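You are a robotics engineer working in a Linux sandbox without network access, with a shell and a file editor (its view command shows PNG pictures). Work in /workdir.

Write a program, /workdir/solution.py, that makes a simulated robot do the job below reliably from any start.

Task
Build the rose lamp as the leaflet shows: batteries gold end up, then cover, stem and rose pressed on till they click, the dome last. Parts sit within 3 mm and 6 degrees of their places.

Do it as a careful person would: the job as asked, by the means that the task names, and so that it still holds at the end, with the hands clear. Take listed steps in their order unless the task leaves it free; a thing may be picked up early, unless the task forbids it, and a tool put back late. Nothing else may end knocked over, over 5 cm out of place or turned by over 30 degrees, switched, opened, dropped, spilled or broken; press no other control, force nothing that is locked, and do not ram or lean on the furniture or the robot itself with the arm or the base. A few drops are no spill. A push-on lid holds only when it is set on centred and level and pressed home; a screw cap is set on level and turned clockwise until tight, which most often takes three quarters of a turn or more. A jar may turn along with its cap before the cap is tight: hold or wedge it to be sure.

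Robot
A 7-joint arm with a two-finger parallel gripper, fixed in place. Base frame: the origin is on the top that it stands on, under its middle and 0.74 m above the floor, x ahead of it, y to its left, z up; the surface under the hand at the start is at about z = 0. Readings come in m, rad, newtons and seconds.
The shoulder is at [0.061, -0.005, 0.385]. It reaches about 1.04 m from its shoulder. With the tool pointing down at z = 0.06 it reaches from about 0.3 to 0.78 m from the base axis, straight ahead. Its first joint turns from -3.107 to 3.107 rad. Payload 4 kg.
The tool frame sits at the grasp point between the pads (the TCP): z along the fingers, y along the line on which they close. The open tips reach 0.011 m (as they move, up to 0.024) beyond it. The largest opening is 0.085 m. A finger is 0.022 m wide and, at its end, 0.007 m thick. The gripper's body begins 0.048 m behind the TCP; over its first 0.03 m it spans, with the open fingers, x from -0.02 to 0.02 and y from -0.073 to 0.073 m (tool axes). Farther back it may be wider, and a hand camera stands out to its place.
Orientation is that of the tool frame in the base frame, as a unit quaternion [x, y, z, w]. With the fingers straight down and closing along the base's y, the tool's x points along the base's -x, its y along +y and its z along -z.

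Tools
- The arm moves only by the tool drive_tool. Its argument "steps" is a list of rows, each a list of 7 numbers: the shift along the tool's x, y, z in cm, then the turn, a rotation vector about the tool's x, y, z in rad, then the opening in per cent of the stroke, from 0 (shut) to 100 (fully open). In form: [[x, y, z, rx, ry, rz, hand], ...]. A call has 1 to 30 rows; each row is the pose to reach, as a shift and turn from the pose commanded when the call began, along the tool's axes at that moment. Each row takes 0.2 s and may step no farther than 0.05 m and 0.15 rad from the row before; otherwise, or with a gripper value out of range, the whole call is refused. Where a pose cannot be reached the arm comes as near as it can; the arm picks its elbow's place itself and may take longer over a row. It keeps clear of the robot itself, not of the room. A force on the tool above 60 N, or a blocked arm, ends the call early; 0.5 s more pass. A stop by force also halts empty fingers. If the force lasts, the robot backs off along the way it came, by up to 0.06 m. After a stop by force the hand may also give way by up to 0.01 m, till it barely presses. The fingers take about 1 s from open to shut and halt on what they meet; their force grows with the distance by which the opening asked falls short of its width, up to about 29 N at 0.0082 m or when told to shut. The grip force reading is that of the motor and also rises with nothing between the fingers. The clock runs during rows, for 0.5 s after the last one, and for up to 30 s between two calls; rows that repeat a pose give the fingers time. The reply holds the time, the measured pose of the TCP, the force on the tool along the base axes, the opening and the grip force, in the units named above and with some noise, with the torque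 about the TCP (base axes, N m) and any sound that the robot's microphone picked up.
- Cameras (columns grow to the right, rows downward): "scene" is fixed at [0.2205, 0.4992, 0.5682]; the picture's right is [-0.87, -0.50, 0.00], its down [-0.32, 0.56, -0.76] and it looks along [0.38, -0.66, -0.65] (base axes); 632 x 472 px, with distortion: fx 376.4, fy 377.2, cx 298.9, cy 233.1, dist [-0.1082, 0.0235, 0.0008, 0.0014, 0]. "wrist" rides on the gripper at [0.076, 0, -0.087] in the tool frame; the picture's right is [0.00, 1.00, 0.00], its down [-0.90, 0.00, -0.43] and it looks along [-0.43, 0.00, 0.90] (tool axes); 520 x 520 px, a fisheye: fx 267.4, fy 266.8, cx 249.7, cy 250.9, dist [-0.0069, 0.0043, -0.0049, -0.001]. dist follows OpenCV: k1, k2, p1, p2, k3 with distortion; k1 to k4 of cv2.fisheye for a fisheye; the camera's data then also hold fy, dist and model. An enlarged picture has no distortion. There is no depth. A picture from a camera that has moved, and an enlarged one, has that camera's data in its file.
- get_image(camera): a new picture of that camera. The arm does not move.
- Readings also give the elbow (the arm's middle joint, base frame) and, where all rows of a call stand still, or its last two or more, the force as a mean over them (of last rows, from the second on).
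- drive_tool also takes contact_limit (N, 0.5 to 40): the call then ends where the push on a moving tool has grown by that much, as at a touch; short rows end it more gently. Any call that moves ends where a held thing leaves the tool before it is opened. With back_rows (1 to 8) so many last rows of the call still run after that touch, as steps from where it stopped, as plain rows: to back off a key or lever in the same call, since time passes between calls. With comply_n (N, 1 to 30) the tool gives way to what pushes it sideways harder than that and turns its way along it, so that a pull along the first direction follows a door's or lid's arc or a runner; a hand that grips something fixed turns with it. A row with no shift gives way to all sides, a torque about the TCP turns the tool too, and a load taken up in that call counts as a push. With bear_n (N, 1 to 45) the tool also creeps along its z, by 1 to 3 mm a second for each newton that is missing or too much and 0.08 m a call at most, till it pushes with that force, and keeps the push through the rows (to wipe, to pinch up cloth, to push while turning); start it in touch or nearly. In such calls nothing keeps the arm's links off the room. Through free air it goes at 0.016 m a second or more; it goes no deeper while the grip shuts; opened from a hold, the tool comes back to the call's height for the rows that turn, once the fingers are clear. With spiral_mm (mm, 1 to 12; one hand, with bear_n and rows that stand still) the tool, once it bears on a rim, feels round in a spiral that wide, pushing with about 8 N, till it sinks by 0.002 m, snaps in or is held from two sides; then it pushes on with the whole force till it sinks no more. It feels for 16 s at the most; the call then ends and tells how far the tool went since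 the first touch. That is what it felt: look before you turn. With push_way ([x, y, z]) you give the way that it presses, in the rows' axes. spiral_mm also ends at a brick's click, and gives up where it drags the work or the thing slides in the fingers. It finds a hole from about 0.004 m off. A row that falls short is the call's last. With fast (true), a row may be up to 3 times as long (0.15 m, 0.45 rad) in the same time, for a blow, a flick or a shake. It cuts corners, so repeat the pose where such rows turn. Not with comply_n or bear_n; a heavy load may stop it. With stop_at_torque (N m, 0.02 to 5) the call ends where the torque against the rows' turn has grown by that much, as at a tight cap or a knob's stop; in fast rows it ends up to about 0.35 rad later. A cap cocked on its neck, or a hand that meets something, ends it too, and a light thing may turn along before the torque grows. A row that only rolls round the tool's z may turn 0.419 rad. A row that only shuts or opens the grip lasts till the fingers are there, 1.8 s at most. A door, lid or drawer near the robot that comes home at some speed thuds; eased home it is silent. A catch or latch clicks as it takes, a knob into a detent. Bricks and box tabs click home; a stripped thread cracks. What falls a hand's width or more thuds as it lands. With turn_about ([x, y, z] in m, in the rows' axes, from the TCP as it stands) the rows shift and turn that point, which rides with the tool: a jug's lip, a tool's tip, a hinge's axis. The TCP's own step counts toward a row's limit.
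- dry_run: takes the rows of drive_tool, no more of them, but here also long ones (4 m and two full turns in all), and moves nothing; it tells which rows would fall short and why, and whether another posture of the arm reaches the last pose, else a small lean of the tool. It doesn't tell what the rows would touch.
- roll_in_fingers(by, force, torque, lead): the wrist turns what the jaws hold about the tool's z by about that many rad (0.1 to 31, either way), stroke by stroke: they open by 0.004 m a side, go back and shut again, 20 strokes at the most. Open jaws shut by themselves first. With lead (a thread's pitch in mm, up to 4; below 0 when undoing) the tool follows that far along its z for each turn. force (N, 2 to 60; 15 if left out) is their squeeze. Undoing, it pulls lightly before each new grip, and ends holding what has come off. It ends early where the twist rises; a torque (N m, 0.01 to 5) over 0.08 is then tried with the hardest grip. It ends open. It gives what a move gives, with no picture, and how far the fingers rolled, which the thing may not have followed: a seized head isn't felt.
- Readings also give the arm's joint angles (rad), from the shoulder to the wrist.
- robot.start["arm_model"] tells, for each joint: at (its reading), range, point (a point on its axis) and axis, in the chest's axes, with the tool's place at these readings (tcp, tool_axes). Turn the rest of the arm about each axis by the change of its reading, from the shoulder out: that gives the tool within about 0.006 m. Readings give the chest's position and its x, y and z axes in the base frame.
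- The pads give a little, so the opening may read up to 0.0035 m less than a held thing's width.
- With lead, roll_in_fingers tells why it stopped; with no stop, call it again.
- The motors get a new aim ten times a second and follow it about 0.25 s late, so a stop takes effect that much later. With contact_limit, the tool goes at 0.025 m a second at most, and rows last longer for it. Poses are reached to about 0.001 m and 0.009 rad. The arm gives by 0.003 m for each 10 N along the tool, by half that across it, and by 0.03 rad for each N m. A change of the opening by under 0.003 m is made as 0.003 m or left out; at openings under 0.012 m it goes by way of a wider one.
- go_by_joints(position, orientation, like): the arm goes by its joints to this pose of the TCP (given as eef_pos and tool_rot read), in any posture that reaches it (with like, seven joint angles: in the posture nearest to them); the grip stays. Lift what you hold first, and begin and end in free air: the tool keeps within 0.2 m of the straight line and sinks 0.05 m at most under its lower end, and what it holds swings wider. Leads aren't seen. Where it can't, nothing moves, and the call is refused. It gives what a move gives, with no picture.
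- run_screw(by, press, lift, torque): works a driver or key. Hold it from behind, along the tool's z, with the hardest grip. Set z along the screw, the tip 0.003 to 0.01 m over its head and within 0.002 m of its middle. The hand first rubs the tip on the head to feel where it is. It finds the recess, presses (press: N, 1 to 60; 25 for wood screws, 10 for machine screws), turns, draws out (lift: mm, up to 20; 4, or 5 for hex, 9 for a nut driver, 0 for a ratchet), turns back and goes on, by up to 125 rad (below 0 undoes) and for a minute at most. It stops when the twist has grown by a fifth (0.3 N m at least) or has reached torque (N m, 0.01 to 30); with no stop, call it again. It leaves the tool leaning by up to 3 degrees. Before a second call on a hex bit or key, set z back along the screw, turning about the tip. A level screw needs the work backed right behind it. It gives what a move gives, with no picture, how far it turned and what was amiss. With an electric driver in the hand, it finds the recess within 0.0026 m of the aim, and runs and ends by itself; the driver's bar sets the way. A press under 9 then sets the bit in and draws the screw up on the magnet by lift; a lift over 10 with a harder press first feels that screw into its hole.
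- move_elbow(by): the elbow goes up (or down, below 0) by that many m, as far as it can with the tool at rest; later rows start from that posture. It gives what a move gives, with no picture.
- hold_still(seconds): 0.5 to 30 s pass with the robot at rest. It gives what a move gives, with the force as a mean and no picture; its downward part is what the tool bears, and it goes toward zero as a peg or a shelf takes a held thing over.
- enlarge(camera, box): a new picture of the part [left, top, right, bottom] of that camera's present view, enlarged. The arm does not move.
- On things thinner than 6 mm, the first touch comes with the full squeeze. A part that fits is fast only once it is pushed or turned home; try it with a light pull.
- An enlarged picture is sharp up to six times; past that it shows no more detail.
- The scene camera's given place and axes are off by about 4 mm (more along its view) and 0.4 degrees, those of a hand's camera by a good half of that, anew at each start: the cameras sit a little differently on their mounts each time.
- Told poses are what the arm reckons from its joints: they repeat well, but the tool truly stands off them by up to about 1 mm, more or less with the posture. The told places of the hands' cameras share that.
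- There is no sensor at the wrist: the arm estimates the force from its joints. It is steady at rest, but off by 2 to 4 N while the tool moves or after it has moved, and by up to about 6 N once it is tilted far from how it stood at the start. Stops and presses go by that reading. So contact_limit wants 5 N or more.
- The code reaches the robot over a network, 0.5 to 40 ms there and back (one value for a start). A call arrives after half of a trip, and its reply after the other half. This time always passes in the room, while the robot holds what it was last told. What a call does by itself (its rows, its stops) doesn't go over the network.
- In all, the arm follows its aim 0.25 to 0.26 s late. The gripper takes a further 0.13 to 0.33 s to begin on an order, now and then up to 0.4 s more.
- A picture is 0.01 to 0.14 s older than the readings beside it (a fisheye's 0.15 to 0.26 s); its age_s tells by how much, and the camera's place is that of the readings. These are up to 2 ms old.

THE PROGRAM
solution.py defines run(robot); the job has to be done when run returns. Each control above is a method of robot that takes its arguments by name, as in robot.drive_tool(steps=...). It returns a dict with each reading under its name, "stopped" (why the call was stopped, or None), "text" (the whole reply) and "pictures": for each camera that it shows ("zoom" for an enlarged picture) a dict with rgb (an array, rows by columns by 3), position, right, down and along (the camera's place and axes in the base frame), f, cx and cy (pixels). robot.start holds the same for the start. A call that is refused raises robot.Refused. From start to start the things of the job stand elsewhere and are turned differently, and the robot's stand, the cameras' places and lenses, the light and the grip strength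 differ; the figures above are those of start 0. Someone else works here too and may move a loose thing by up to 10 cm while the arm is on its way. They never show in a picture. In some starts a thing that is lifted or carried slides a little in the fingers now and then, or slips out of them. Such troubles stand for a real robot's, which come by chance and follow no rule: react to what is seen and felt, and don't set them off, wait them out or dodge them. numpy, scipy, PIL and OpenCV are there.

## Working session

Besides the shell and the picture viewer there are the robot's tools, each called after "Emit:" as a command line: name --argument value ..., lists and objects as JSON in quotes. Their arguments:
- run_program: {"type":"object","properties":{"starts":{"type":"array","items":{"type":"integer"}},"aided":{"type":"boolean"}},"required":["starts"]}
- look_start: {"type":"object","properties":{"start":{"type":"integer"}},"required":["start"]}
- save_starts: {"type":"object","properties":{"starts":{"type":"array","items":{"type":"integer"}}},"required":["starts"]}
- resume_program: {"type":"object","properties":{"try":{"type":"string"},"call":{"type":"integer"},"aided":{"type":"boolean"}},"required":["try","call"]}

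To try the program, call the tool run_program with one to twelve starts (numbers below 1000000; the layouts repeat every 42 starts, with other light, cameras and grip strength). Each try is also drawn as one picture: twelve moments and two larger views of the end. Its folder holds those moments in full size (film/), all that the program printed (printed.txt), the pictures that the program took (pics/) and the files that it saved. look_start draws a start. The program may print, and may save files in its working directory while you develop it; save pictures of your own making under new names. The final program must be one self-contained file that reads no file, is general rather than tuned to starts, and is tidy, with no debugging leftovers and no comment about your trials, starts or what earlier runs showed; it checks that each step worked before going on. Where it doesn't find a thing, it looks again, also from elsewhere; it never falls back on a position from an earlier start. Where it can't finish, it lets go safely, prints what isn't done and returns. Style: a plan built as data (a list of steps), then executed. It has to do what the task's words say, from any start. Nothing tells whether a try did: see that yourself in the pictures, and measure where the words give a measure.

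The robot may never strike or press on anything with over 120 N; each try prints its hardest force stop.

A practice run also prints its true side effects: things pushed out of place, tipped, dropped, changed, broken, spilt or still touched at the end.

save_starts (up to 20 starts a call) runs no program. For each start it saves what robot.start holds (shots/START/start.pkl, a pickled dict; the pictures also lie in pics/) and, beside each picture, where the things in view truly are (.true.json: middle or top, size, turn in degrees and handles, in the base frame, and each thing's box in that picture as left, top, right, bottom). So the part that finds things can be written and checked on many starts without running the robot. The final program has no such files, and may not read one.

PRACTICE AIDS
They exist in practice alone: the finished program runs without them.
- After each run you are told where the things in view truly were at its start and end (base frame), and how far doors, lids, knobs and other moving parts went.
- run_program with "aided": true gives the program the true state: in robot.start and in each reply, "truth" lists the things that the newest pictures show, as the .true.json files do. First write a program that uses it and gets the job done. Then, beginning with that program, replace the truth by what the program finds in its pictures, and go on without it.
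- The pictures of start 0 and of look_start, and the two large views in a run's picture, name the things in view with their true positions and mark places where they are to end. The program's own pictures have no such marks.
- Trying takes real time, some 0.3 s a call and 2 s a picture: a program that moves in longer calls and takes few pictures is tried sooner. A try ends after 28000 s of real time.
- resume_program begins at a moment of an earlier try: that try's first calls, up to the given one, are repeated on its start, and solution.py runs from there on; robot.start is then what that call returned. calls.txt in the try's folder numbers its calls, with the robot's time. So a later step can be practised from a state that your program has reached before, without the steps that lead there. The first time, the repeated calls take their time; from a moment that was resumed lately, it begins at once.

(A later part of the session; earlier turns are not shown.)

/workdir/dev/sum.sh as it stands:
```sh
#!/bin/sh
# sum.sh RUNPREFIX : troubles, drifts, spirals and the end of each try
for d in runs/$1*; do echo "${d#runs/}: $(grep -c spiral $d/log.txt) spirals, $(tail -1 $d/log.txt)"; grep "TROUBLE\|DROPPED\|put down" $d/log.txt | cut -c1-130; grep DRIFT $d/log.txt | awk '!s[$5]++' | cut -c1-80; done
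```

Emit:
run_program --starts '[43,47,71,53,58,60,44,48,51,52,54,55]' --aided true

```text
start 43: the program ran to its end; ended at 1578 s after 999 calls; force stops 0; side effects: none; picture: runs/024_start43/film.png
truly, at the start (base frame, m): lamp base middle [0.342, 0.183, 0.02], turned -21.0 degrees; battery middle [0.509, 0.471, 0.025], turned 132.0 degrees; battery middle [0.503, 0.342, 0.029], turned -137.0 degrees; battery middle [0.463, 0.304, 0.029], turned -137.0 degrees; leaf pick middle [0.639, 0.276, 0.042], turned -137.0 degrees; leaf pick middle [0.595, 0.235, 0.042], turned -137.0 degrees; lamp dome middle [0.36, -0.036, 0.072], turned 57.0 degrees; battery cover middle [0.609, 0.153, 0.037], turned -137.0 degrees; light stem middle [0.514, 0.256, 0.029], turned -137.0 degrees; lamp rose middle [0.679, 0.352, 0.02], turned -141.0 degrees; lamp parts board middle [0.574, 0.257, 0.009], turned -137.0 degrees; rose lamp leaflet middle [0.693, 0.007, 0.133], turned -135.0 degrees
truly, at the end (base frame, m): lamp base middle [0.342, 0.183, 0.02], turned -21.0 degrees; leaf pick middle [0.306, 0.197, 0.058], turned 159.0 degrees; leaf pick middle [0.414, 0.268, 0.014], turned -137.0 degrees; lamp dome middle [0.312, 0.037, 0.072], turned 58.0 degrees; battery cover middle [0.342, 0.183, 0.053], turned -149.0 degrees; light stem middle [0.342, 0.183, 0.082], turned -134.0 degrees; lamp rose middle [0.679, 0.352, 0.02], turned -141.0 degrees; lamp parts board middle [0.575, 0.257, 0.009], turned -137.0 degrees; rose lamp leaflet middle [0.693, 0.007, 0.133], turned -135.0 degrees
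press the cover on: dropped
push leaf 1 into its slot: dropped
push leaf 2 into its slot: the leaf can't be got at
Stopped: it failed too often. Not done: push leaf 2 into its slot; press the rose on; set the dome over it all.

start 47: the program ran to its end; ended at 1216 s after 798 calls; force stops 0; side effects: none; picture: runs/024_start47/film.png
truly, at the start (base frame, m): lamp base middle [0.342, -0.125, 0.02], turned 48.0 degrees; battery middle [0.776, -0.102, 0.025], turned -161.0 degrees; battery middle [0.704, -0.084, 0.025], turned 58.0 degrees; battery middle [0.628, -0.117, 0.025], turned -89.0 degrees; leaf pick middle [0.705, -0.3, 0.042], turned 180.0 degrees; leaf pick middle [0.645, -0.3, 0.042], turned 180.0 degrees; lamp dome middle [0.31, -0.339, 0.072], turned 177.0 degrees; battery cover middle [0.6, -0.37, 0.037], turned 180.0 degrees; light stem middle [0.6, -0.23, 0.029], turned 180.0 degrees; lamp rose middle [0.778, -0.323, 0.02], turned 17.0 degrees
truly, at the end (base frame, m): lamp base middle [0.342, -0.125, 0.02], turned 48.0 degrees; leaf pick middle [0.368, -0.096, 0.058], turned 49.0 degrees; leaf pick middle [0.317, -0.153, 0.058], turned 48.0 degrees; lamp dome middle [0.342, -0.124, 0.099], turned -162.0 degrees; battery cover middle [0.342, -0.125, 0.053], turned 160.0 degrees; light stem middle [0.343, -0.125, 0.082], turned 132.0 degrees; lamp rose middle [0.343, -0.124, 0.113], turned 169.0 degrees; lamp parts board middle [0.645, -0.27, 0.009], turned -180.0 degrees
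press the cover on: dropped
press the cover on: a part is no longer where it was
push leaf 1 into its slot: dropped

start 71: the program ran to its end; ended at 2225 s after 1336 calls; force stops 0; side effects: none; picture: runs/024_start71/film.png
truly, at the start (base frame, m): lamp base middle [0.283, 0.201, 0.02], turned -2.0 degrees; battery middle [0.38, 0.463, 0.025], turned -55.0 degrees; battery middle [0.445, 0.424, 0.025], turned 70.0 degrees; battery middle [0.428, 0.343, 0.029], turned -135.0 degrees; leaf pick middle [0.605, 0.322, 0.042], turned -135.0 degrees; leaf pick middle [0.562, 0.279, 0.042], turned -135.0 degrees; lamp dome middle [0.333, -0.084, 0.072], turned 42.0 degrees; battery cover middle [0.58, 0.198, 0.037], turned -135.0 degrees; light stem middle [0.481, 0.297, 0.029], turned -135.0 degrees; lamp rose middle [0.583, 0.481, 0.02], turned -78.0 degrees; rose lamp leaflet middle [0.657, 0.042, 0.133], turned -135.0 degrees; lamp parts board middle [0.541, 0.3, 0.009], turned -135.0 degrees
truly, at the end (base frame, m): lamp base middle [0.302, 0.215, 0.02], turned 4.0 degrees; leaf pick middle [0.264, 0.212, 0.058], turned -176.0 degrees; leaf pick middle [0.366, 0.179, 0.019], turned -30.0 degrees; lamp dome middle [0.333, -0.084, 0.072], turned 42.0 degrees; battery cover middle [0.302, 0.215, 0.053], turned -172.0 degrees; light stem middle [0.302, 0.215, 0.082], turned -123.0 degrees; lamp rose middle [0.583, 0.481, 0.02], turned -78.0 degrees; lamp parts board middle [0.541, 0.3, 0.009], turned -135.0 degrees; rose lamp leaflet middle [0.657, 0.042, 0.133], turned -135.0 degrees
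stand battery 3 in its well, gold end up: dropped
stand battery 3 in its well, gold end up: the battery is no longer where it was
press the cover on: dropped
press the stem on: dropped
push leaf 1 into its slot: dropped
push leaf 2 into its slot: dropped
push leaf 2 into its slot: the leaf does not go in
push leaf 2 into its slot: the leaf does not sit right
push leaf 2 into its slot: the leaf can't be got at
Stopped: it failed too often. Not done: push leaf 2 into its slot; press the rose on; set the dome over it all.

start 53: the program ran to its end; ended at 1408 s after 919 calls; force stops 0; side effects: none; picture: runs/024_start53/film.png
truly, at the start (base frame, m): lamp base middle [0.277, 0.111, 0.02], turned 92.0 degrees; battery middle [0.443, 0.493, 0.025], turned -120.0 degrees; battery middle [0.58, 0.362, 0.025], turned 137.0 degrees; battery middle [0.428, 0.272, 0.029], turned -135.0 degrees; leaf pick middle [0.605, 0.251, 0.042], turned -135.0 degrees; leaf pick middle [0.562, 0.208, 0.042], turned -135.0 degrees; lamp dome middle [0.315, -0.113, 0.072], turned -24.0 degrees; battery cover middle [0.58, 0.127, 0.037], turned -135.0 degrees; light stem middle [0.481, 0.226, 0.029], turned -135.0 degrees; lamp rose middle [0.659, 0.204, 0.038], turned -140.0 degrees; lamp parts board middle [0.541, 0.23, 0.009], turned -135.0 degrees; rose lamp leaflet middle [0.657, -0.028, 0.133], turned -135.0 degrees
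truly, at the end (base frame, m): lamp base middle [0.277, 0.111, 0.02], turned 92.0 degrees; leaf pick middle [0.276, 0.15, 0.058], turned -88.0 degrees; leaf pick middle [0.278, 0.072, 0.058], turned -88.0 degrees; lamp dome middle [0.277, 0.111, 0.099], turned 8.0 degrees; battery cover middle [0.277, 0.111, 0.053], turned -138.0 degrees; light stem middle [0.277, 0.111, 0.082], turned -129.0 degrees; lamp rose middle [0.278, 0.111, 0.113], turned -100.0 degrees; lamp parts board middle [0.541, 0.23, 0.009], turned -135.0 degrees; rose lamp leaflet middle [0.657, -0.028, 0.133], turned -135.0 degrees
press the cover on: the cover is no longer where it was
press the cover on: dropped
push leaf 2 into its slot: the part slipped out of the fingers
press the rose on: dropped

start 58: the program ran to its end; ended at 1210 s after 789 calls; force stops 0; side effects: none; picture: runs/024_start58/film.png
truly, at the start (base frame, m): lamp base middle [0.424, 0.159, 0.02], turned -44.0 degrees; battery middle [0.542, 0.515, 0.025], turned 81.0 degrees; battery middle [0.594, 0.502, 0.025], turned 129.0 degrees; battery middle [0.667, 0.428, 0.025], turned -18.0 degrees; leaf pick middle [0.64, 0.357, 0.042], turned -135.0 degrees; leaf pick middle [0.598, 0.315, 0.042], turned -135.0 degrees; lamp dome middle [0.319, 0.033, 0.072], turned 40.0 degrees; battery cover middle [0.615, 0.233, 0.037], turned -135.0 degrees; light stem middle [0.516, 0.332, 0.029], turned -135.0 degrees; lamp rose middle [0.722, 0.389, 0.02], turned 0.0 degrees; lamp parts board middle [0.576, 0.336, 0.009], turned -135.0 degrees; rose lamp leaflet middle [0.705, 0.092, 0.133], turned -134.0 degrees
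truly, at the end (base frame, m): lamp base middle [0.424, 0.159, 0.02], turned -45.0 degrees; leaf pick middle [0.452, 0.132, 0.058], turned 135.0 degrees; leaf pick middle [0.397, 0.186, 0.058], turned 136.0 degrees; lamp dome middle [0.424, 0.16, 0.099], turned 58.0 degrees; battery cover middle [0.424, 0.159, 0.053], turned 150.0 degrees; light stem middle [0.425, 0.159, 0.082], turned -137.0 degrees; lamp rose middle [0.425, 0.159, 0.113], turned -162.0 degrees; rose lamp leaflet middle [0.705, 0.092, 0.133], turned -134.0 degrees; lamp parts board middle [0.576, 0.336, 0.009], turned -135.0 degrees
press the cover on: dropped
push leaf 1 into its slot: dropped
push leaf 2 into its slot: dropped
set the dome over it all: dropped

start 60: the program ran to its end; ended at 1162 s after 753 calls; force stops 0; side effects: none; picture: runs/024_start60/film.png
truly, at the start (base frame, m): lamp base middle [0.257, 0.37, 0.02], turned 93.0 degrees; battery middle [0.19, 0.724, 0.025], turned -91.0 degrees; battery middle [0.071, 0.632, 0.025], turned 113.0 degrees; battery middle [0.21, 0.545, 0.029], turned -90.0 degrees; leaf pick middle [0.35, 0.655, 0.042], turned -90.0 degrees; leaf pick middle [0.35, 0.595, 0.042], turned -90.0 degrees; lamp dome middle [0.324, 0.176, 0.072], turned -160.0 degrees; battery cover middle [0.42, 0.55, 0.037], turned -90.0 degrees; light stem middle [0.28, 0.55, 0.029], turned -90.0 degrees; lamp rose middle [0.324, 0.734, 0.02], turned -3.0 degrees; rose lamp leaflet middle [0.584, 0.526, 0.133], turned -90.0 degrees
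truly, at the end (base frame, m): lamp base middle [0.256, 0.37, 0.02], turned 93.0 degrees; leaf pick middle [0.254, 0.409, 0.058], turned 93.0 degrees; leaf pick middle [0.259, 0.332, 0.058], turned 93.0 degrees; lamp dome middle [0.256, 0.37, 0.099], turned -139.0 degrees; battery cover middle [0.256, 0.37, 0.053], turned 151.0 degrees; lamp rose middle [0.257, 0.37, 0.113], turned 110.0 degrees; lamp parts board middle [0.32, 0.594, 0.009], turned -90.0 degrees; rose lamp leaflet middle [0.584, 0.526, 0.133], turned -90.0 degrees
press the cover on: dropped
press the stem on: dropped
push leaf 2 into its slot: dropped

start 44: the program ran to its end; ended at 1600 s after 645 calls; force stops 0; side effects: none; picture: runs/024_start44/film.png
truly, at the start (base frame, m): lamp base middle [0.488, 0.075, 0.02], turned 148.0 degrees; battery middle [0.636, 0.383, 0.025], turned -24.0 degrees; battery middle [0.516, 0.362, 0.025], turned 16.0 degrees; battery middle [0.708, 0.346, 0.025], turned 110.0 degrees; leaf pick middle [0.711, 0.216, 0.042], turned -135.0 degrees; leaf pick middle [0.668, 0.173, 0.042], turned -135.0 degrees; lamp dome middle [0.434, -0.127, 0.072], turned -106.0 degrees; battery cover middle [0.686, 0.092, 0.037], turned -135.0 degrees; light stem middle [0.587, 0.191, 0.029], turned -135.0 degrees; lamp rose middle [0.749, 0.166, 0.038], turned -130.0 degrees; lamp parts board middle [0.647, 0.194, 0.009], turned -135.0 degrees
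truly, at the end (base frame, m): lamp base middle [0.488, 0.075, 0.02], turned 148.0 degrees; leaf pick middle [0.711, 0.215, 0.042], turned -135.0 degrees; leaf pick middle [0.668, 0.173, 0.042], turned -135.0 degrees; lamp dome middle [0.434, -0.127, 0.072], turned -106.0 degrees; battery cover middle [0.488, 0.075, 0.053], turned -56.0 degrees; light stem middle [0.556, 0.12, 0.006], turned -179.0 degrees; lamp rose middle [0.749, 0.166, 0.038], turned -130.0 degrees; lamp parts board middle [0.647, 0.194, 0.009], turned -135.0 degrees; rose lamp leaflet middle [0.763, -0.064, 0.133], turned -135.0 degrees
press the stem on: dropped
press the stem on: the stem can't be got at
Stopped: it failed too often. Not done: press the stem on; push leaf 1 into its slot; push leaf 2 into its slot; press the rose on; set the dome over it all.

start 48: the program ran to its end; ended at 1121 s after 739 calls; force stops 0; side effects: none; picture: runs/024_start48/film.png
truly, at the start (base frame, m): lamp base middle [0.383, 0.169, 0.02], turned -13.0 degrees; battery middle [0.505, 0.424, 0.025], turned 17.0 degrees; battery middle [0.653, 0.447, 0.025], turned 87.0 degrees; battery middle [0.812, 0.329, 0.025], turned -24.0 degrees; leaf pick middle [0.705, 0.276, 0.042], turned -135.0 degrees; leaf pick middle [0.662, 0.234, 0.042], turned -135.0 degrees; lamp dome middle [0.43, -0.076, 0.072], turned 127.0 degrees; battery cover middle [0.68, 0.152, 0.037], turned -135.0 degrees; light stem middle [0.581, 0.252, 0.029], turned -135.0 degrees; lamp rose middle [0.672, 0.329, 0.038], turned -148.0 degrees; rose lamp leaflet middle [0.773, 0.016, 0.133], turned -136.0 degrees
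truly, at the end (base frame, m): lamp base middle [0.383, 0.169, 0.02], turned -13.0 degrees; leaf pick middle [0.42, 0.16, 0.058], turned 166.0 degrees; leaf pick middle [0.345, 0.178, 0.058], turned 167.0 degrees; lamp dome middle [0.383, 0.17, 0.099], turned 162.0 degrees; battery cover middle [0.383, 0.169, 0.053], turned -167.0 degrees; lamp rose middle [0.383, 0.169, 0.113], turned -45.0 degrees; lamp parts board middle [0.641, 0.255, 0.009], turned -135.0 degrees; rose lamp leaflet middle [0.773, 0.016, 0.133], turned -136.0 degrees
press the cover on: dropped
press the stem on: dropped
press the rose on: the rose is no longer where it was

start 51: the program ran to its end; ended at 1158 s after 745 calls; force stops 0; side effects: none; picture: runs/024_start51/film.png
truly, at the start (base frame, m): lamp base middle [0.485, 0.123, 0.02], turned 41.0 degrees; battery middle [0.557, 0.462, 0.025], turned 34.0 degrees; battery middle [0.631, 0.46, 0.025], turned 106.0 degrees; battery middle [0.518, 0.355, 0.025], turned -102.0 degrees; leaf pick middle [0.711, 0.286, 0.042], turned -135.0 degrees; leaf pick middle [0.668, 0.244, 0.042], turned -135.0 degrees; lamp dome middle [0.377, -0.034, 0.072], turned -155.0 degrees; battery cover middle [0.686, 0.162, 0.037], turned -135.0 degrees; light stem middle [0.723, 0.395, 0.006], turned 96.0 degrees; lamp rose middle [0.772, 0.324, 0.02], turned -48.0 degrees
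truly, at the end (base frame, m): lamp base middle [0.485, 0.123, 0.02], turned 41.0 degrees; leaf pick middle [0.514, 0.149, 0.058], turned 42.0 degrees; leaf pick middle [0.456, 0.098, 0.058], turned 41.0 degrees; lamp dome middle [0.485, 0.124, 0.099], turned -128.0 degrees; battery cover middle [0.485, 0.123, 0.053], turned -49.0 degrees; light stem middle [0.485, 0.123, 0.082], turned 109.0 degrees; lamp rose middle [0.485, 0.123, 0.113], turned -118.0 degrees; lamp parts board middle [0.647, 0.265, 0.009], turned -135.0 degrees; rose lamp leaflet middle [0.763, 0.007, 0.133], turned -135.0 degrees
press the cover on: dropped
press the stem on: dropped
press the rose on: dropped

start 52: the program ran to its end; ended at 1422 s after 885 calls; force stops 0; side effects: none; picture: runs/024_start52/film.png
truly, at the start (base frame, m): lamp base middle [0.378, -0.044, 0.02], turned -19.0 degrees; battery middle [0.785, -0.035, 0.025], turned 120.0 degrees; battery middle [0.686, 0.046, 0.025], turned 3.0 degrees; battery middle [0.595, -0.06, 0.029], turned -180.0 degrees; leaf pick middle [0.705, -0.2, 0.042], turned -180.0 degrees; leaf pick middle [0.645, -0.2, 0.042], turned -180.0 degrees; lamp dome middle [0.311, -0.212, 0.072], turned -167.0 degrees; battery cover middle [0.6, -0.27, 0.037], turned -180.0 degrees; light stem middle [0.777, -0.255, 0.006], turned -153.0 degrees; lamp rose middle [0.801, -0.111, 0.02], turned 173.0 degrees; rose lamp leaflet middle [0.558, -0.427, 0.133], turned 180.0 degrees; lamp parts board middle [0.645, -0.17, 0.009], turned -180.0 degrees
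truly, at the end (base frame, m): lamp base middle [0.378, -0.047, 0.02], turned -19.0 degrees; leaf pick middle [0.415, -0.06, 0.058], turned 161.0 degrees; leaf pick middle [0.342, -0.035, 0.058], turned 161.0 degrees; lamp dome middle [0.379, -0.047, 0.099], turned -135.0 degrees; battery cover middle [0.378, -0.047, 0.053], turned 137.0 degrees; light stem middle [0.379, -0.047, 0.082], turned -17.0 degrees; lamp rose middle [0.379, -0.047, 0.113], turned -33.0 degrees; lamp parts board middle [0.645, -0.17, 0.009], turned -180.0 degrees; rose lamp leaflet middle [0.558, -0.427, 0.133], turned 180.0 degrees
stand battery 2 in its well, gold end up: dropped
press the stem on: dropped
push leaf 1 into its slot: dropped

start 54: the program ran to its end; ended at 1189 s after 767 calls; force stops 0; side effects: none; picture: runs/024_start54/film.png
truly, at the start (base frame, m): lamp base middle [0.44, 0.153, 0.02], turned -51.0 degrees; battery middle [0.698, 0.409, 0.025], turned 100.0 degrees; battery middle [0.493, 0.427, 0.025], turned -116.0 degrees; battery middle [0.534, 0.307, 0.029], turned -135.0 degrees; leaf pick middle [0.711, 0.286, 0.042], turned -135.0 degrees; leaf pick middle [0.668, 0.244, 0.042], turned -135.0 degrees; lamp dome middle [0.424, -0.095, 0.072], turned 170.0 degrees; battery cover middle [0.686, 0.162, 0.037], turned -135.0 degrees; light stem middle [0.791, 0.31, 0.006], turned -46.0 degrees; lamp rose middle [0.677, 0.348, 0.038], turned -131.0 degrees; lamp parts board middle [0.647, 0.265, 0.009], turned -135.0 degrees
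truly, at the end (base frame, m): lamp base middle [0.44, 0.153, 0.02], turned -51.0 degrees; leaf pick middle [0.464, 0.123, 0.058], turned 128.0 degrees; leaf pick middle [0.416, 0.183, 0.058], turned 129.0 degrees; lamp dome middle [0.44, 0.154, 0.099], turned -161.0 degrees; battery cover middle [0.44, 0.153, 0.053], turned 129.0 degrees; light stem middle [0.44, 0.153, 0.082], turned 65.0 degrees; lamp rose middle [0.441, 0.153, 0.113], turned 90.0 degrees; lamp parts board middle [0.647, 0.265, 0.009], turned -135.0 degrees; rose lamp leaflet middle [0.763, 0.007, 0.133], turned -135.0 degrees
stand battery 2 in its well, gold end up: dropped
push leaf 2 into its slot: dropped

start 55: the program ran to its end; ended at 1231 s after 785 calls; force stops 0; side effects: none; picture: runs/024_start55/film.png
truly, at the start (base frame, m): lamp base middle [0.338, 0.059, 0.02], turned -156.0 degrees; battery middle [0.669, 0.299, 0.025], turned -135.0 degrees; battery middle [0.459, 0.419, 0.025], turned 14.0 degrees; battery middle [0.499, 0.201, 0.029], turned -135.0 degrees; leaf pick middle [0.675, 0.18, 0.042], turned -135.0 degrees; leaf pick middle [0.633, 0.138, 0.042], turned -135.0 degrees; lamp dome middle [0.356, -0.173, 0.072], turned 156.0 degrees; battery cover middle [0.651, 0.056, 0.037], turned -135.0 degrees; light stem middle [0.628, 0.356, 0.006], turned 62.0 degrees; lamp rose middle [0.702, 0.237, 0.02], turned 144.0 degrees; rose lamp leaflet middle [0.716, -0.112, 0.133], turned -136.0 degrees; lamp parts board middle [0.612, 0.159, 0.009], turned -135.0 degrees
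truly, at the end (base frame, m): lamp base middle [0.338, 0.059, 0.02], turned -156.0 degrees; leaf pick middle [0.303, 0.043, 0.058], turned 24.0 degrees; leaf pick middle [0.373, 0.074, 0.058], turned -156.0 degrees; lamp dome middle [0.337, 0.059, 0.099], turned -166.0 degrees; battery cover middle [0.338, 0.059, 0.053], turned -48.0 degrees; light stem middle [0.338, 0.059, 0.082], turned -35.0 degrees; lamp rose middle [0.338, 0.059, 0.113], turned -76.0 degrees; lamp parts board middle [0.612, 0.159, 0.009], turned -135.0 degrees; rose lamp leaflet middle [0.716, -0.112, 0.133], turned -136.0 degrees
press the stem on: the stem is no longer where it was
push leaf 1 into its slot: dropped
push leaf 2 into its slot: dropped
```

```bash
cd /workdir && dev/sum.sh 024 | awk '!s[substr($0,index($0,"]"))]++ || /spirals/ || /DROPPED/' | cut -c1-120 | head -120
```

```text
024_start43: 0 spirals, [999 p242 1578/1504s] end stray 0.072 shelf 0.115
[298 p65 465/474s] DROPPED cover at [611.3 154.3  88.3]
[298 p65 465/474s] TROUBLE dropped
[475 p104 717/749s] DROPPED leaf at [452.6 248.6 169.3]
[570 p128 861/899s] TROUBLE the leaf can't be got at
[997 p242 1570/1503s] TROUBLE it failed too often
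024_start44: 0 spirals, [645 p155 1600/1911s] end stray 0.071 shelf 0.106
[341 p75 525/529s] DROPPED stem at [557.6 141.8 115.9]
[370 p83 567/696s] TROUBLE the stem can't be got at
024_start47: 1 spirals, [798 p180 1216/1226s] end stray 0.073 shelf 0.127
[275 p61 423/407s] DROPPED cover at [ 410.5 -165.4  104.2]
[318 p71 492/500s]   put down c0.8 lean 50 roll -1 ease 0.94 op 76 [580.   61.5  30. ] [0. 1. 0.]
[354 p78 553/569s] TROUBLE a part is no longer where it was
[531 p120 815/850s] DROPPED leaf at [ 645.2 -295.5  169.6]
[410 p91 642/674s]    DRIFT cover [ 1.1  0.7 -0.2] -3
024_start48: 0 spirals, [739 p172 1121/1081s] end stray 0.076 shelf 0.096
[253 p57 416/383s] DROPPED cover at [596.6 173.4  93.6]
[373 p86 589/570s] DROPPED stem at [562.2 245.4  95.1]
[596 p137 923/893s] TROUBLE the rose is no longer where it was
024_start51: 0 spirals, [745 p171 1158/1156s] end stray 0.075 shelf 0.127
[269 p63 424/400s] DROPPED cover at [673.9 161.4  90.7]
[374 p86 594/638s] DROPPED stem at [566.6 454.   62.7]
[600 p139 954/973s] DROPPED rose at [681.  266.3 109.5]
024_start52: 3 spirals, [885 p185 1422/1308s] end stray 0.074 shelf 0.120
[140 p29 228/240s] DROPPED battery at [626.7  22.9 133.2]
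[409 p85 625/598s] DROPPED stem at [614.8 -37.  118.2]
[461 p96 712/747s]   put down c0.1 lean 10 roll -0 ease 0.72 op 28 [640. 162.   6.] [-0. -1.  0.]
[594 p122 959/946s] DROPPED leaf at [505.7 -58.3 200.5]
[512 p106 812/816s]    DRIFT stem [ 0.4 -0.5 -0.1] -178
[781 p162 1248/1170s]    DRIFT rose [ 2.   0.1 -1.7] 0
024_start53: 0 spirals, [919 p205 1408/1336s] end stray 0.072 shelf 0.074
[340 p82 544/573s] TROUBLE the cover is no longer where it was
[407 p95 662/715s] DROPPED cover at [461.5 146.2  94.6]
[663 p150 1034/1049s] TROUBLE the part slipped out of the fingers
[777 p173 1201/1175s] DROPPED rose at [436.2 175.7 138.9]
[828 p184 1279/1234s]    DRIFT rose [-3.   0.1 -2.8] -5
[900 p201 1384/1317s]    DRIFT dome [-1.   0.6  1.9] -0
024_start54: 1 spirals, [767 p172 1188/1150s] end stray 0.073 shelf 0.096
[139 p32 222/243s] DROPPED battery at [491.7 428.8 102.2]
[402 p93 634/674s]   put down c0.0 lean 5 roll 0 ease 0.77 op 60 [419.  489.1   6. ] [ 0.5 -0.9  0. ]
[573 p127 903/899s] DROPPED leaf at [694.2 277.3 169.4]
[405 p94 649/683s]    DRIFT stem [-1.4  0.4  2.4] -1
024_start55: 0 spirals, [785 p182 1231/1207s] end stray 0.099 shelf 0.125
[364 p86 585/621s] TROUBLE the stem is no longer where it was
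[486 p114 775/802s] DROPPED leaf at [636.3 133.4 124.8]
[590 p137 936/946s] DROPPED leaf at [671.2 183.1 199. ]
024_start58: 1 spirals, [789 p171 1210/1152s] end stray 0.074 shelf 0.086
[266 p58 433/411s] DROPPED cover at [598.3 228.5  90.2]
[441 p97 686/687s] DROPPED leaf at [593.7 318.2 154.2]
[553 p120 870/860s] DROPPED leaf at [636.  360.7 140.4]
[711 p153 1098/1059s] DROPPED dome at [322.1  33.9 191.4]
024_start60: 1 spirals, [753 p166 1162/1216s] end stray 0.073 shelf 0.125
[265 p60 411/420s] DROPPED cover at [418.6 550.4  88.4]
[373 p83 564/579s] DROPPED stem at [275.9 464.9 111.9]
[555 p120 865/945s] DROPPED leaf at [345.4 654.6 169.5]
024_start71: 4 spirals, [1336 p299 2225/1878s] end stray 0.084 shelf 0.085
[233 p50 374/352s] DROPPED battery at [384.7 284.9 115.6]
[273 p60 444/431s] TROUBLE the battery is no longer where it was
[341 p75 584/637s]   put down c0.3 lean 30 roll 0 ease 0.79 op 30 [310. 530.   0.] [0. 0. 1.]
[462 p98 773/810s] DROPPED cover at [582.7 195.7  89.4]
[577 p123 939/966s] DROPPED stem at [483.7 299.5  90.1]
[695 p148 1111/1113s] DROPPED leaf at [281.8 233.6 169.6]
[812 p173 1294/1241s] DROPPED leaf at [263.6 307.   68.2]
[905 p189 1455/1364s] TROUBLE the leaf does not go in
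[974 p205 1593/1475s] TROUBLE the leaf does not sit right
[926 p194 1491/1400s]    DRIFT leaf [ 1.4  0.6 -2.7] -6
```

```bash
cd /workdir && grep -n "p12[0-8] " runs/024_start43/log.txt | cut -c1-170; grep -n "p\(7[5-9]\|8[0-3]\) " runs/024_start44/log.txt | cut -c1-170; awk '/p173 /{f=1} f{print} /p215 /{exit}' runs/024_start71/log.txt | grep -v board | cut -c1-170; cat dev/pics.py
```

```text
105:[548 p122 829/863s]   seated 0.4 0.4 0.2 shares 0.53 0.52 err[0.8 0.5 0.4] tilt 0/0 yaw -21/159.0
106:[548 p122 829/863s] STEP push leaf 2 into its slot
107:[554 p124 837/870s]   board 2 share 0.89 moved [-0.3 -2.  -0. ] rot [-0.  -0.  -0.1]
108:[570 p128 861/899s]   measure leaf True floor 0.0 share 0.72 err[ 1.1 -0.3  0. ] tilt 103/101 yaw 154/-137.0 
109:[570 p128 861/899s] TROUBLE the leaf can't be got at
67:[337 p75 520/527s]   picked: last look share 0.83 moved [-0.1  0.1  0. ] rot [ 0.  0. -0.] op 11.9 g 29.6
68:[341 p75 525/529s] DROPPED stem at [557.6 141.8 115.9]
69:[341 p75 525/529s] TROUBLE dropped
70:[349 p77 536/540s]   board 2 share 0.86 moved [-0.1  1.  -0. ] rot [ 0.  -0.   0.3]
71:[362 p81 553/562s]   found 6 ['stem[557 120   6]'] missing []
72:[370 p83 567/583s]   measure stem True floor 0.0 share 0.83 err[ 0.3 -0.4  0. ] tilt 90/91 yaw -89/-179.0 
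73:[370 p83 567/696s] TROUBLE the stem can't be got at
[809 p173 1290/1238s]   picked: last look share 0.67 moved [-0.  -0.2 -0. ] rot [-0.   0.   0.2] op 39.0 g 25.0
[812 p173 1294/1241s] DROPPED leaf at [263.6 307.   68.2]
[812 p173 1294/1241s] TROUBLE dropped
[839 p180 1331/1268s]   found 7 ['leaf[259 273   2]'] missing []
[857 p184 1361/1289s]   measure leaf True floor 0.0 share 0.82 err[ 0.9 -0.1 -0.3] tilt 120/120 yaw 103/103.0 
[857 p184 1361/1291s]   pick leaf w40 c1.5 lean 60 roll 0 ease 0.16 op 56 to [322.1 199.8  22. ]
[872 p185 1386/1302s]   picked: last look share 0.68 moved [-0.  -0.1 -0. ] rot [-0.  0.  0.] op 39.0 g 24.6
[872 p185 1386/1302s]   insert c1.2 lean 60 roll -0 ease 0.42 op 56
[889 p186 1404/1317s]    hold share 0.60 best 0.67 moved [-0.1 -0.2  0.9] rot [0.  0.3 0.2] err[-2.2  0.5 -0.3] tilt 0/1 yaw 178/-7.0
[891 p187 1406/1319s]    base share 0.61 moved [-1.   0.4  0. ] rot [ 0. -0.  0.] err[-0.1  0.4  0. ] tilt 0/0 yaw -2/-2.0
[894 p188 1409/1323s]    hold share 0.56 best 0.59 moved [ 0.4 -0.2  0.2] rot [ 0.1 -0.1 -0.2] err[-2.2  0.1 -0.5] tilt 0/1 yaw 178/-7.0
[896 p189 1410/1325s]    base share 0.51 moved [-0.9  0.  -0. ] rot [ 0.   0.  -0.2] err[-0.2  0.4  0. ] tilt 0/0 yaw -2/-2.0
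[901 p189 1416/1329s]       drive_tool {'contact_limit': 9} p [345.9 198.8  91. ] F [-3.4, -0.8, 0.0] op 39.0  touch 
[902 p189 1433/1345s]       drive_tool {'bear_n': 9, 'spiral_mm': 4} p [346.2 199.   90.4] F [-2.5, 0.0, 6.3] op 39.0  
[903 p189 1436/1348s]       drive_tool {'bear_n': 9} p [346.5 198.8  90.3] F [-2.5, -0.7, 9.7] op 39.0  
[904 p189 1452/1362s]       drive_tool {'bear_n': 9, 'spiral_mm': 4} p [346.9 197.6  89.7] F [-1.2, 2.6, 5.4] op 39.0  
[905 p189 1455/1364s]       drive_tool {'bear_n': 12} p [347.  197.6  89.6] F [-2.5, 0.8, 12.3] op 39.0  
[905 p189 1455/1364s] TROUBLE the leaf does not go in
[921 p193 1480/1393s]   measure base True floor 0.0 share 0.75 err[ 0.7  0.6 -0. ] tilt 0/0 yaw 3/0.0 [-0.7 -0.   2.5 -0.4 -1.3 -2.2]
[921 p193 1480/1393s]   insert c1.2 lean 60 roll 0 ease 0.37 op 56
[926 p194 1491/1400s]    hold share 0.56 best 0.56 moved [-0.2  0.6 -1. ] rot [-0.2 -0.3  0.2] err[-3.1  0.4 -0.5] tilt 0/6 yaw -177/-2.0
[926 p194 1491/1400s]    DRIFT leaf [ 1.4  0.6 -2.7] -6
[928 p195 1492/1401s]    base share 0.55 moved [-1. -0.  0.] rot [0. 0. 0.] err[ 0.5  0.6 -0. ] tilt 0/0 yaw 3/0.0
[931 p196 1496/1405s]    hold share 0.56 best 0.65 moved [ 0.1 -0.6  0. ] rot [ 0.1  0.2 -0.1] err[-3.6  0.5 -0.6] tilt 1/7 yaw -177/-2.0
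[931 p196 1496/1405s]    DRIFT leaf [ 1.5  0.3 -3. ] -7
[933 p197 1497/1407s]    base share 0.61 moved [-1.6 -0.  -0. ] rot [ 0.   0.  -0.1] err[ 0.3  0.6 -0. ] tilt 0/0 yaw 3/0.0
[938 p197 1503/1412s]       drive_tool {'contact_limit': 9} p [345.8 207.4  90.1] F [-2.4, 1.1, -0.6] op 39.0  touch 
[939 p197 1520/1427s]       drive_tool {'bear_n': 9, 'spiral_mm': 4} p [345.8 206.9  89. ] F [-5.8, -5.9, 7.6] op 39.0  
[940 p197 1523/1429s]       drive_tool {'bear_n': 9} p [346.9 207.9  89. ] F [-4.0, -3.4, 8.7] op 39.0  
[941 p197 1539/1443s]       drive_tool {'bear_n': 9, 'spiral_mm': 4} p [348.3 204.3  85.1] F [-2.6, -0.6, 8.1] op 39.0  
[942 p197 1542/1445s]       drive_tool {'bear_n': 12} p [348.  204.4  84.9] F [-5.7, -1.0, 12.4] op 39.0  
[942 p197 1542/1445s]   inserted False left [ 2.7 -3.4  6.6] F [-5.7, -1.0, 12.4]
[955 p200 1560/1457s]   seated inf inf inf shares 0.05 0.04 err[57.1 -5.7 -0.3] tilt 1/0 yaw 3/-176.0
[974 p205 1593/1475s]   seated inf inf inf shares 0.02 0.03 err[57.  -5.7  3.7] tilt 1/0 yaw 2/-176.0
[974 p205 1593/1475s] TROUBLE the leaf does not sit right
[1018 p216 1678/1533s]   measure base True floor 0.0 share 0.78 err[0.5 0.2 0. ] tilt 0/0 yaw 4/4.0 [-0.7 -0.   2.5 -0.4 -1.3 -2.2]
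[1040 p222 1721/1565s]   measure leaf True floor 0.0 share 0.75 err[ 0.6  0.5 -0.4] tilt 66/64 yaw -166/-30.0 
[1046 p224 1732/1575s]   measure leaf True floor 0.0 share 0.67 err[ 0.5  0.4 -0.4] tilt 66/64 yaw -166/-30.0 
[1046 p224 1732/1575s] TROUBLE the leaf can't be got at
[1068 p229 1768/1598s]   measure leaf True floor 0.0 share 0.65 err[ 0.4  0.4 -0.4] tilt 66/64 yaw -166/-30.0 
[1068 p229 1768/1598s] TROUBLE the leaf can't be got at
[1089 p234 1802/1619s]   measure leaf True floor 0.0 share 0.65 err[ 0.4  0.4 -0.4] tilt 66/64 yaw -166/-30.0 
[1089 p234 1802/1619s] TROUBLE the leaf can't be got at
[1109 p239 1836/1639s]   measure leaf True floor 0.0 share 0.58 err[ 0.5  0.3 -0.4] tilt 66/64 yaw -166/-30.0 
[1109 p239 1836/1639s] TROUBLE the leaf can't be got at
[1129 p244 1869/1660s]   measure leaf True floor 0.0 share 0.66 err[ 0.6  0.4 -0.4] tilt 66/64 yaw -166/-30.0 
[1129 p244 1869/1661s] TROUBLE the leaf can't be got at
[1150 p249 1904/1681s]   measure leaf True floor 0.0 share 0.64 err[ 0.3  0.4 -0.4] tilt 66/64 yaw -166/-30.0 
[1150 p249 1904/1681s] TROUBLE the leaf can't be got at
[1170 p254 1938/1702s]   measure leaf True floor 0.0 share 0.68 err[ 0.5  0.6 -0.4] tilt 66/64 yaw -166/-30.0 
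[1170 p254 1938/1702s] TROUBLE the leaf can't be got at
[1190 p259 1971/1722s]   measure leaf True floor 0.0 share 0.65 err[ 0.4  0.4 -0.4] tilt 66/64 yaw -166/-30.0 
[1190 p259 1971/1722s] TROUBLE the leaf can't be got at
[1208 p264 2002/1740s]   measure leaf True floor 0.0 share 0.61 err[ 0.4  0.4 -0.4] tilt 66/64 yaw -166/-30.0 
[1208 p264 2002/1740s] TROUBLE the leaf can't be got at
[1226 p269 2033/1759s]   measure leaf True floor 0.0 share 0.65 err[ 0.7  0.2 -0.4] tilt 66/64 yaw -166/-30.0 
[1226 p269 2033/1760s] TROUBLE the leaf can't be got at
[1244 p274 2063/1777s]   measure leaf True floor 0.0 share 0.60 err[ 0.3  0.2 -0.4] tilt 66/64 yaw -166/-30.0 
[1244 p274 2063/1777s] TROUBLE the leaf can't be got at
[1262 p279 2094/1796s]   measure leaf True floor 0.0 share 0.67 err[ 0.5  0.5 -0.4] tilt 66/64 yaw -166/-30.0 
[1262 p279 2094/1796s] TROUBLE the leaf can't be got at
[1280 p284 2124/1815s]   measure leaf True floor 0.0 share 0.70 err[ 0.5  0.4 -0.4] tilt 66/64 yaw -166/-30.0 
[1280 p284 2124/1815s] TROUBLE the leaf can't be got at
[1298 p289 2156/1836s]   measure leaf True floor 0.0 share 0.64 err[ 0.5  0.4 -0.4] tilt 66/64 yaw -166/-30.0 
[1298 p289 2156/1836s] TROUBLE the leaf can't be got at
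[1316 p294 2188/1857s]   measure leaf True floor 0.0 share 0.67 err[ 0.8  0.4 -0.4] tilt 66/64 yaw -166/-30.0 
[1316 p294 2188/1857s] TROUBLE the leaf can't be got at
[1334 p299 2218/1875s]   measure leaf True floor 0.0 share 0.64 err[ 0.4  0.4 -0.4] tilt 66/64 yaw -166/-30.0 
[1334 p299 2218/1876s] TROUBLE the leaf can't be got at
[1334 p299 2218/1876s] TROUBLE it failed too often
[1336 p299 2225/1878s] end stray 0.084 shelf 0.085
# usage: pics.py run cols size p1 p2 a-b ...  (p = picture counter of log.txt)
import cv2,glob,numpy as np,sys
d=sorted(glob.glob(f'/workdir/runs/{sys.argv[1]}'))[-1]; cols,size=int(sys.argv[2]),int(sys.argv[3])
f=sorted(glob.glob(f'{d}/pics/*.png'),key=lambda x:int(x.split('/')[-1].split('_')[0]))[1:]
ks=[k for a in sys.argv[4:] for k in range(int(a.split('-')[0]),int(a.split('-')[-1])+1)]
ims=[]
for k in ks:
    i=cv2.imread(f[k]); s=size/max(i.shape[:2]); i=cv2.resize(i,None,fx=s,fy=s,interpolation=cv2.INTER_AREA)
    o=np.zeros((size,size,3),np.uint8); o[:i.shape[0],:i.shape[1]]=i[:size,:size]
    cv2.putText(o,'p%d '%k+f[k].split('/')[-1][:-4],(4,16),0,0.5,(0,255,255),1); ims.append(o)
while len(ims)%cols: ims.append(ims[0]*0)
cv2.imwrite('/workdir/tmp/a.png',np.vstack([np.hstack(ims[i:i+cols]) for i in range(0,len(ims),cols)]))
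```

```bash
cd /workdir && python3 dev/pics.py 024_start43 4 330 125-128 && cp tmp/a.png tmp/b1.png && python3 dev/pics.py 024_start44 4 330 80-83 && cp tmp/a.png tmp/b2.png && python3 dev/pics.py 024_start71 4 330 183-186 188 189 196 224 && python3 -c "
import cv2,numpy as np
cv2.imwrite('tmp/a.png',np.vstack([cv2.imread(f'tmp/{n}.png') for n in ('b1','b2','a')]))"
```

```text
(no output)
```

View /workdir/tmp/a.png

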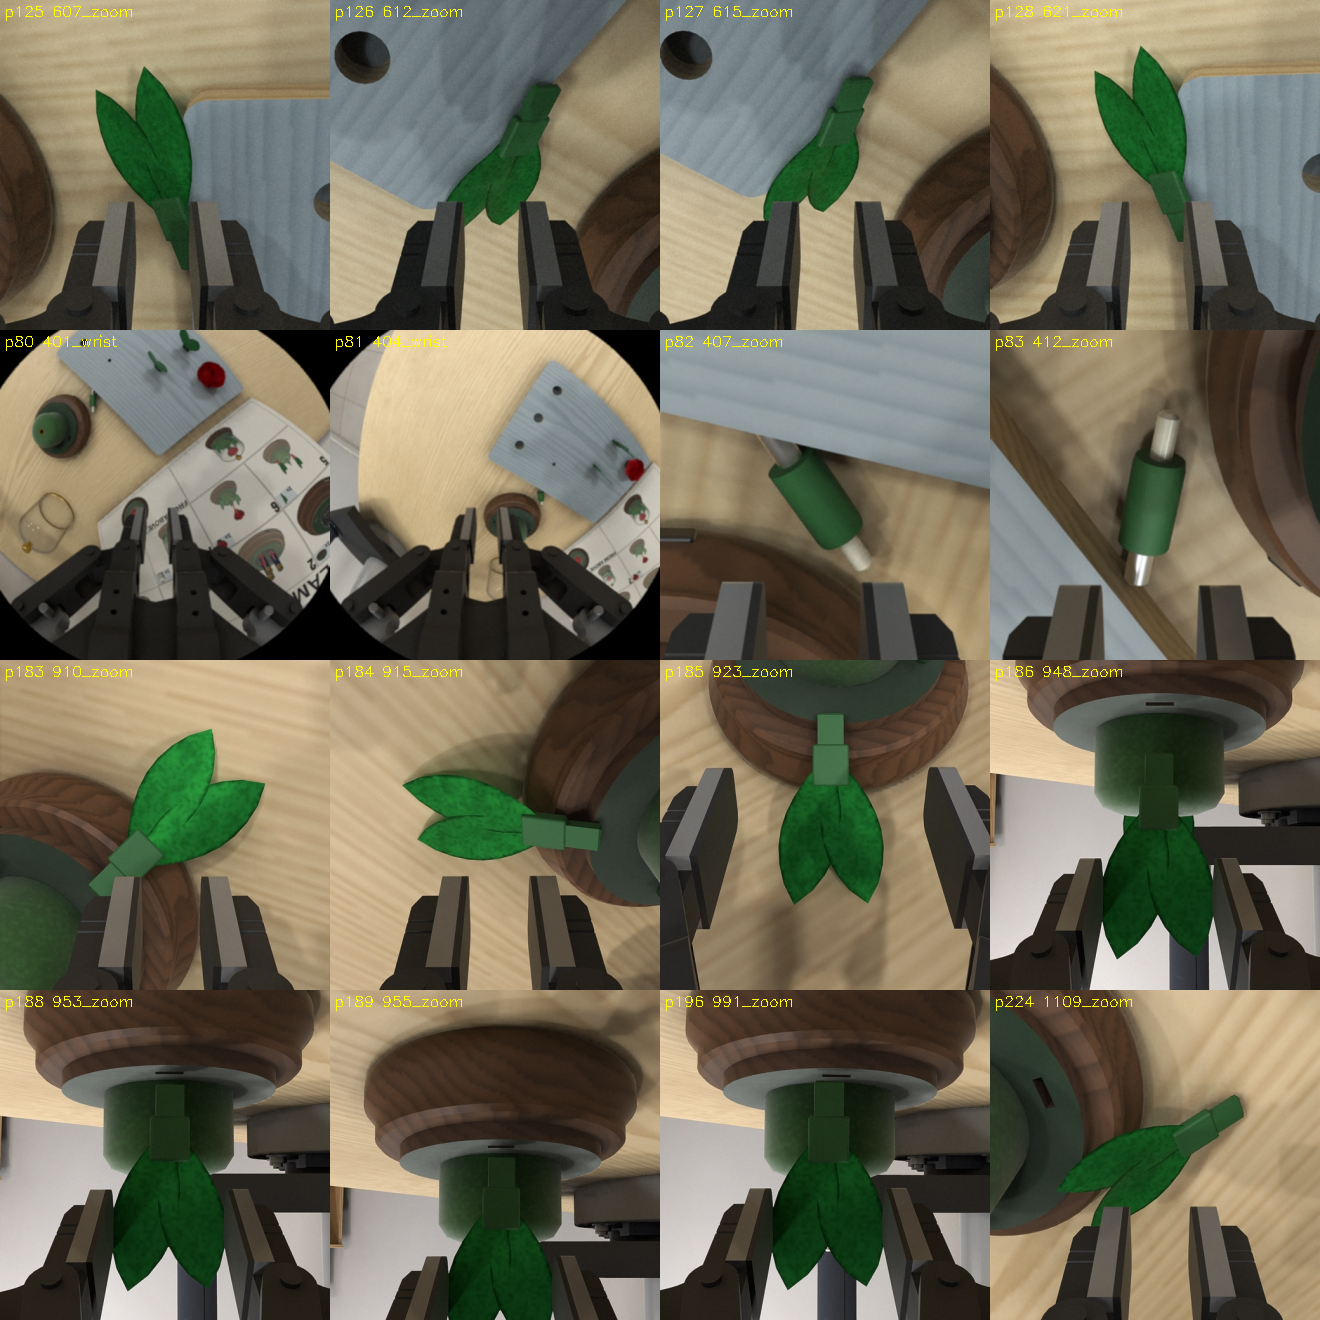

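```bash
cd /workdir && for d in runs/02[34]*; do grep -A22 "pick leaf w\(40\|14\)" $d/log.txt | grep "pick leaf\|hold share\|spiral\|inserted\|TROUBLE\|put down" | sed "s/^/${d#runs/} /; s/ rot \[[^]]*\]//" | cut -c1-160; done; grep -h spiral runs/024*/log.txt | cut -c1-140
```

```text
023_start58 [769 p167 1243/1600s]   pick leaf w40 c0.9 lean 3 roll -1 ease 0.31 op 47 to [292.  498.8   2. ]
023_start58 [796 p168 1287/1627s]   put down c0.1 lean 0 roll 0 ease 0.61 op 56 [292.  498.8   2. ] [0.5 0.9 0. ]
023_start58 [801 p169 1298/1635s]    hold share 0.24 best 0.34 moved [-0.5  0.1 -1.5] err[-2.2  0.6 -5.9] tilt 90/103 yaw 60/64.0
023_start58 [847 p180 1384/1719s]   pick leaf w40 c0.1 lean 0 roll 0 ease 0.49 op 56 to [352.  438.8   2. ]
023_start58 [859 p181 1407/1726s] TROUBLE the fingers did not shut on the leaf
023_start58 [883 p187 1447/1760s]   pick leaf w40 c0.1 lean 0 roll 0 ease 0.47 op 56 to [352.  438.8   2. ]
023_start58 [893 p188 1466/1768s] TROUBLE the part slipped out of the fingers
023_start58 [923 p195 1517/1812s]   pick leaf w40 c0.1 lean 0 roll 0 ease 0.46 op 56 to [352.  438.8   2. ]
023_start58 [934 p196 1542/1820s] TROUBLE the fingers did not shut on the leaf
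023_start58 [965 p203 1593/1860s]   pick leaf w40 c0.1 lean 0 roll 0 ease 0.44 op 56 to [352.  438.8   2. ]
023_start58 [976 p204 1618/1869s] TROUBLE the fingers did not shut on the leaf
023_start58 [1008 p211 1672/1911s]   pick leaf w40 c0.1 lean 0 roll 0 ease 0.41 op 56 to [352.  438.8   2. ]
023_start58 [1019 p212 1697/1920s] TROUBLE the fingers did not shut on the leaf
023_start58 [1050 p219 1748/1959s]   pick leaf w40 c0.1 lean 0 roll 0 ease 0.40 op 56 to [352.  438.8   2. ]
023_start58 [1063 p220 1775/1968s] TROUBLE the fingers did not shut on the leaf
023_start58 [1090 p227 1817/2004s]   pick leaf w40 c0.1 lean 0 roll 0 ease 0.38 op 56 to [352.  438.8   2. ]
023_start58 [1100 p228 1838/2017s]   put down c0.1 lean 0 roll 0 ease 0.54 op 56 [352.  438.8   2. ] [0.5 0.9 0. ]
023_start58 [1105 p229 1848/2025s]    hold share 0.85 best 0.87 moved [-0.2 -0.3  1.6] err[-0.8  0.7 -0.6] tilt 89/91 yaw 60/27.0
023_start58 [1143 p238 1915/2087s]   pick leaf w40 c0.1 lean 0 roll 0 ease 0.41 op 56 to [292.  498.8   2. ]
023_start58 [1157 p239 1943/2097s] TROUBLE the part slipped out of the fingers
024_start71 [794 p172 1262/1225s]   pick leaf w40 c1.5 lean 59 roll -0 ease 0.16 op 56 to [322.1 199.8  22. ]
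024_start71 [812 p173 1294/1241s] TROUBLE dropped
024_start71 [857 p184 1361/1291s]   pick leaf w40 c1.5 lean 60 roll 0 ease 0.16 op 56 to [322.1 199.8  22. ]
024_start71 [889 p186 1404/1317s]    hold share 0.60 best 0.67 moved [-0.1 -0.2  0.9] err[-2.2  0.5 -0.3] tilt 0/1 yaw 178/-7.0
024_start71 [894 p188 1409/1323s]    hold share 0.56 best 0.59 moved [ 0.4 -0.2  0.2] err[-2.2  0.1 -0.5] tilt 0/1 yaw 178/-7.0
024_start71 [902 p189 1433/1345s]       drive_tool {'bear_n': 9, 'spiral_mm': 4} p [346.2 199.   90.4] F [-2.5, 0.0, 6.3] op 39.0  
024_start71 [904 p189 1452/1362s]       drive_tool {'bear_n': 9, 'spiral_mm': 4} p [346.9 197.6  89.7] F [-1.2, 2.6, 5.4] op 39.0  
024_start71 [905 p189 1455/1364s] TROUBLE the leaf does not go in
024_start71 [926 p194 1491/1400s]    hold share 0.56 best 0.56 moved [-0.2  0.6 -1. ] err[-3.1  0.4 -0.5] tilt 0/6 yaw -177/-2.0
024_start71 [931 p196 1496/1405s]    hold share 0.56 best 0.65 moved [ 0.1 -0.6  0. ] err[-3.6  0.5 -0.6] tilt 1/7 yaw -177/-2.0
024_start71 [939 p197 1520/1427s]       drive_tool {'bear_n': 9, 'spiral_mm': 4} p [345.8 206.9  89. ] F [-5.8, -5.9, 7.6] op 39.0  
[784 p177 1197/1203s]       drive_tool {'bear_n': 5, 'spiral_mm': 4} p [ 344.6 -125.8  177.7] F [0.2, -0.2, -0.1] op 19.5  it sank and bears
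[525 p109 842/844s]       drive_tool {'bear_n': 14, 'spiral_mm': 4} p [389.1 -28.3  97.3] F [0.1, 1.9, 6.9] op 12.2  
[725 p151 1154/1110s]       drive_tool {'bear_n': 9, 'spiral_mm': 4} p [416.7 -54.9  99.7] F [1.9, 1.5, -2.6] op 1.9  it sank and bears agai
[794 p165 1277/1194s]       drive_tool {'bear_n': 14, 'spiral_mm': 4} p [380.2 -47.1 133.3] F [0.5, -1.2, 6.7] op 42.9  
[526 p118 830/838s]       drive_tool {'bear_n': 9, 'spiral_mm': 4} p [421.  185.7 100.9] F [0.1, -1.6, 3.3] op 2.0  it sank and bears again,
[497 p110 784/789s]       drive_tool {'bear_n': 9, 'spiral_mm': 4} p [401.1 190.8 100.1] F [-0.9, -4.4, 6.3] op 1.9  
[610 p133 948/1022s]       drive_tool {'bear_n': 9, 'spiral_mm': 4} p [259.9 409.5  99.8] F [1.1, -0.2, 1.3] op 1.9  it sank and bears again
[902 p189 1433/1345s]       drive_tool {'bear_n': 9, 'spiral_mm': 4} p [346.2 199.   90.4] F [-2.5, 0.0, 6.3] op 39.0  
[904 p189 1452/1362s]       drive_tool {'bear_n': 9, 'spiral_mm': 4} p [346.9 197.6  89.7] F [-1.2, 2.6, 5.4] op 39.0  
[939 p197 1520/1427s]       drive_tool {'bear_n': 9, 'spiral_mm': 4} p [345.8 206.9  89. ] F [-5.8, -5.9, 7.6] op 39.0  
[941 p197 1539/1443s]       drive_tool {'bear_n': 9, 'spiral_mm': 4} p [348.3 204.3  85.1] F [-2.6, -0.6, 8.1] op 39.0  
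```

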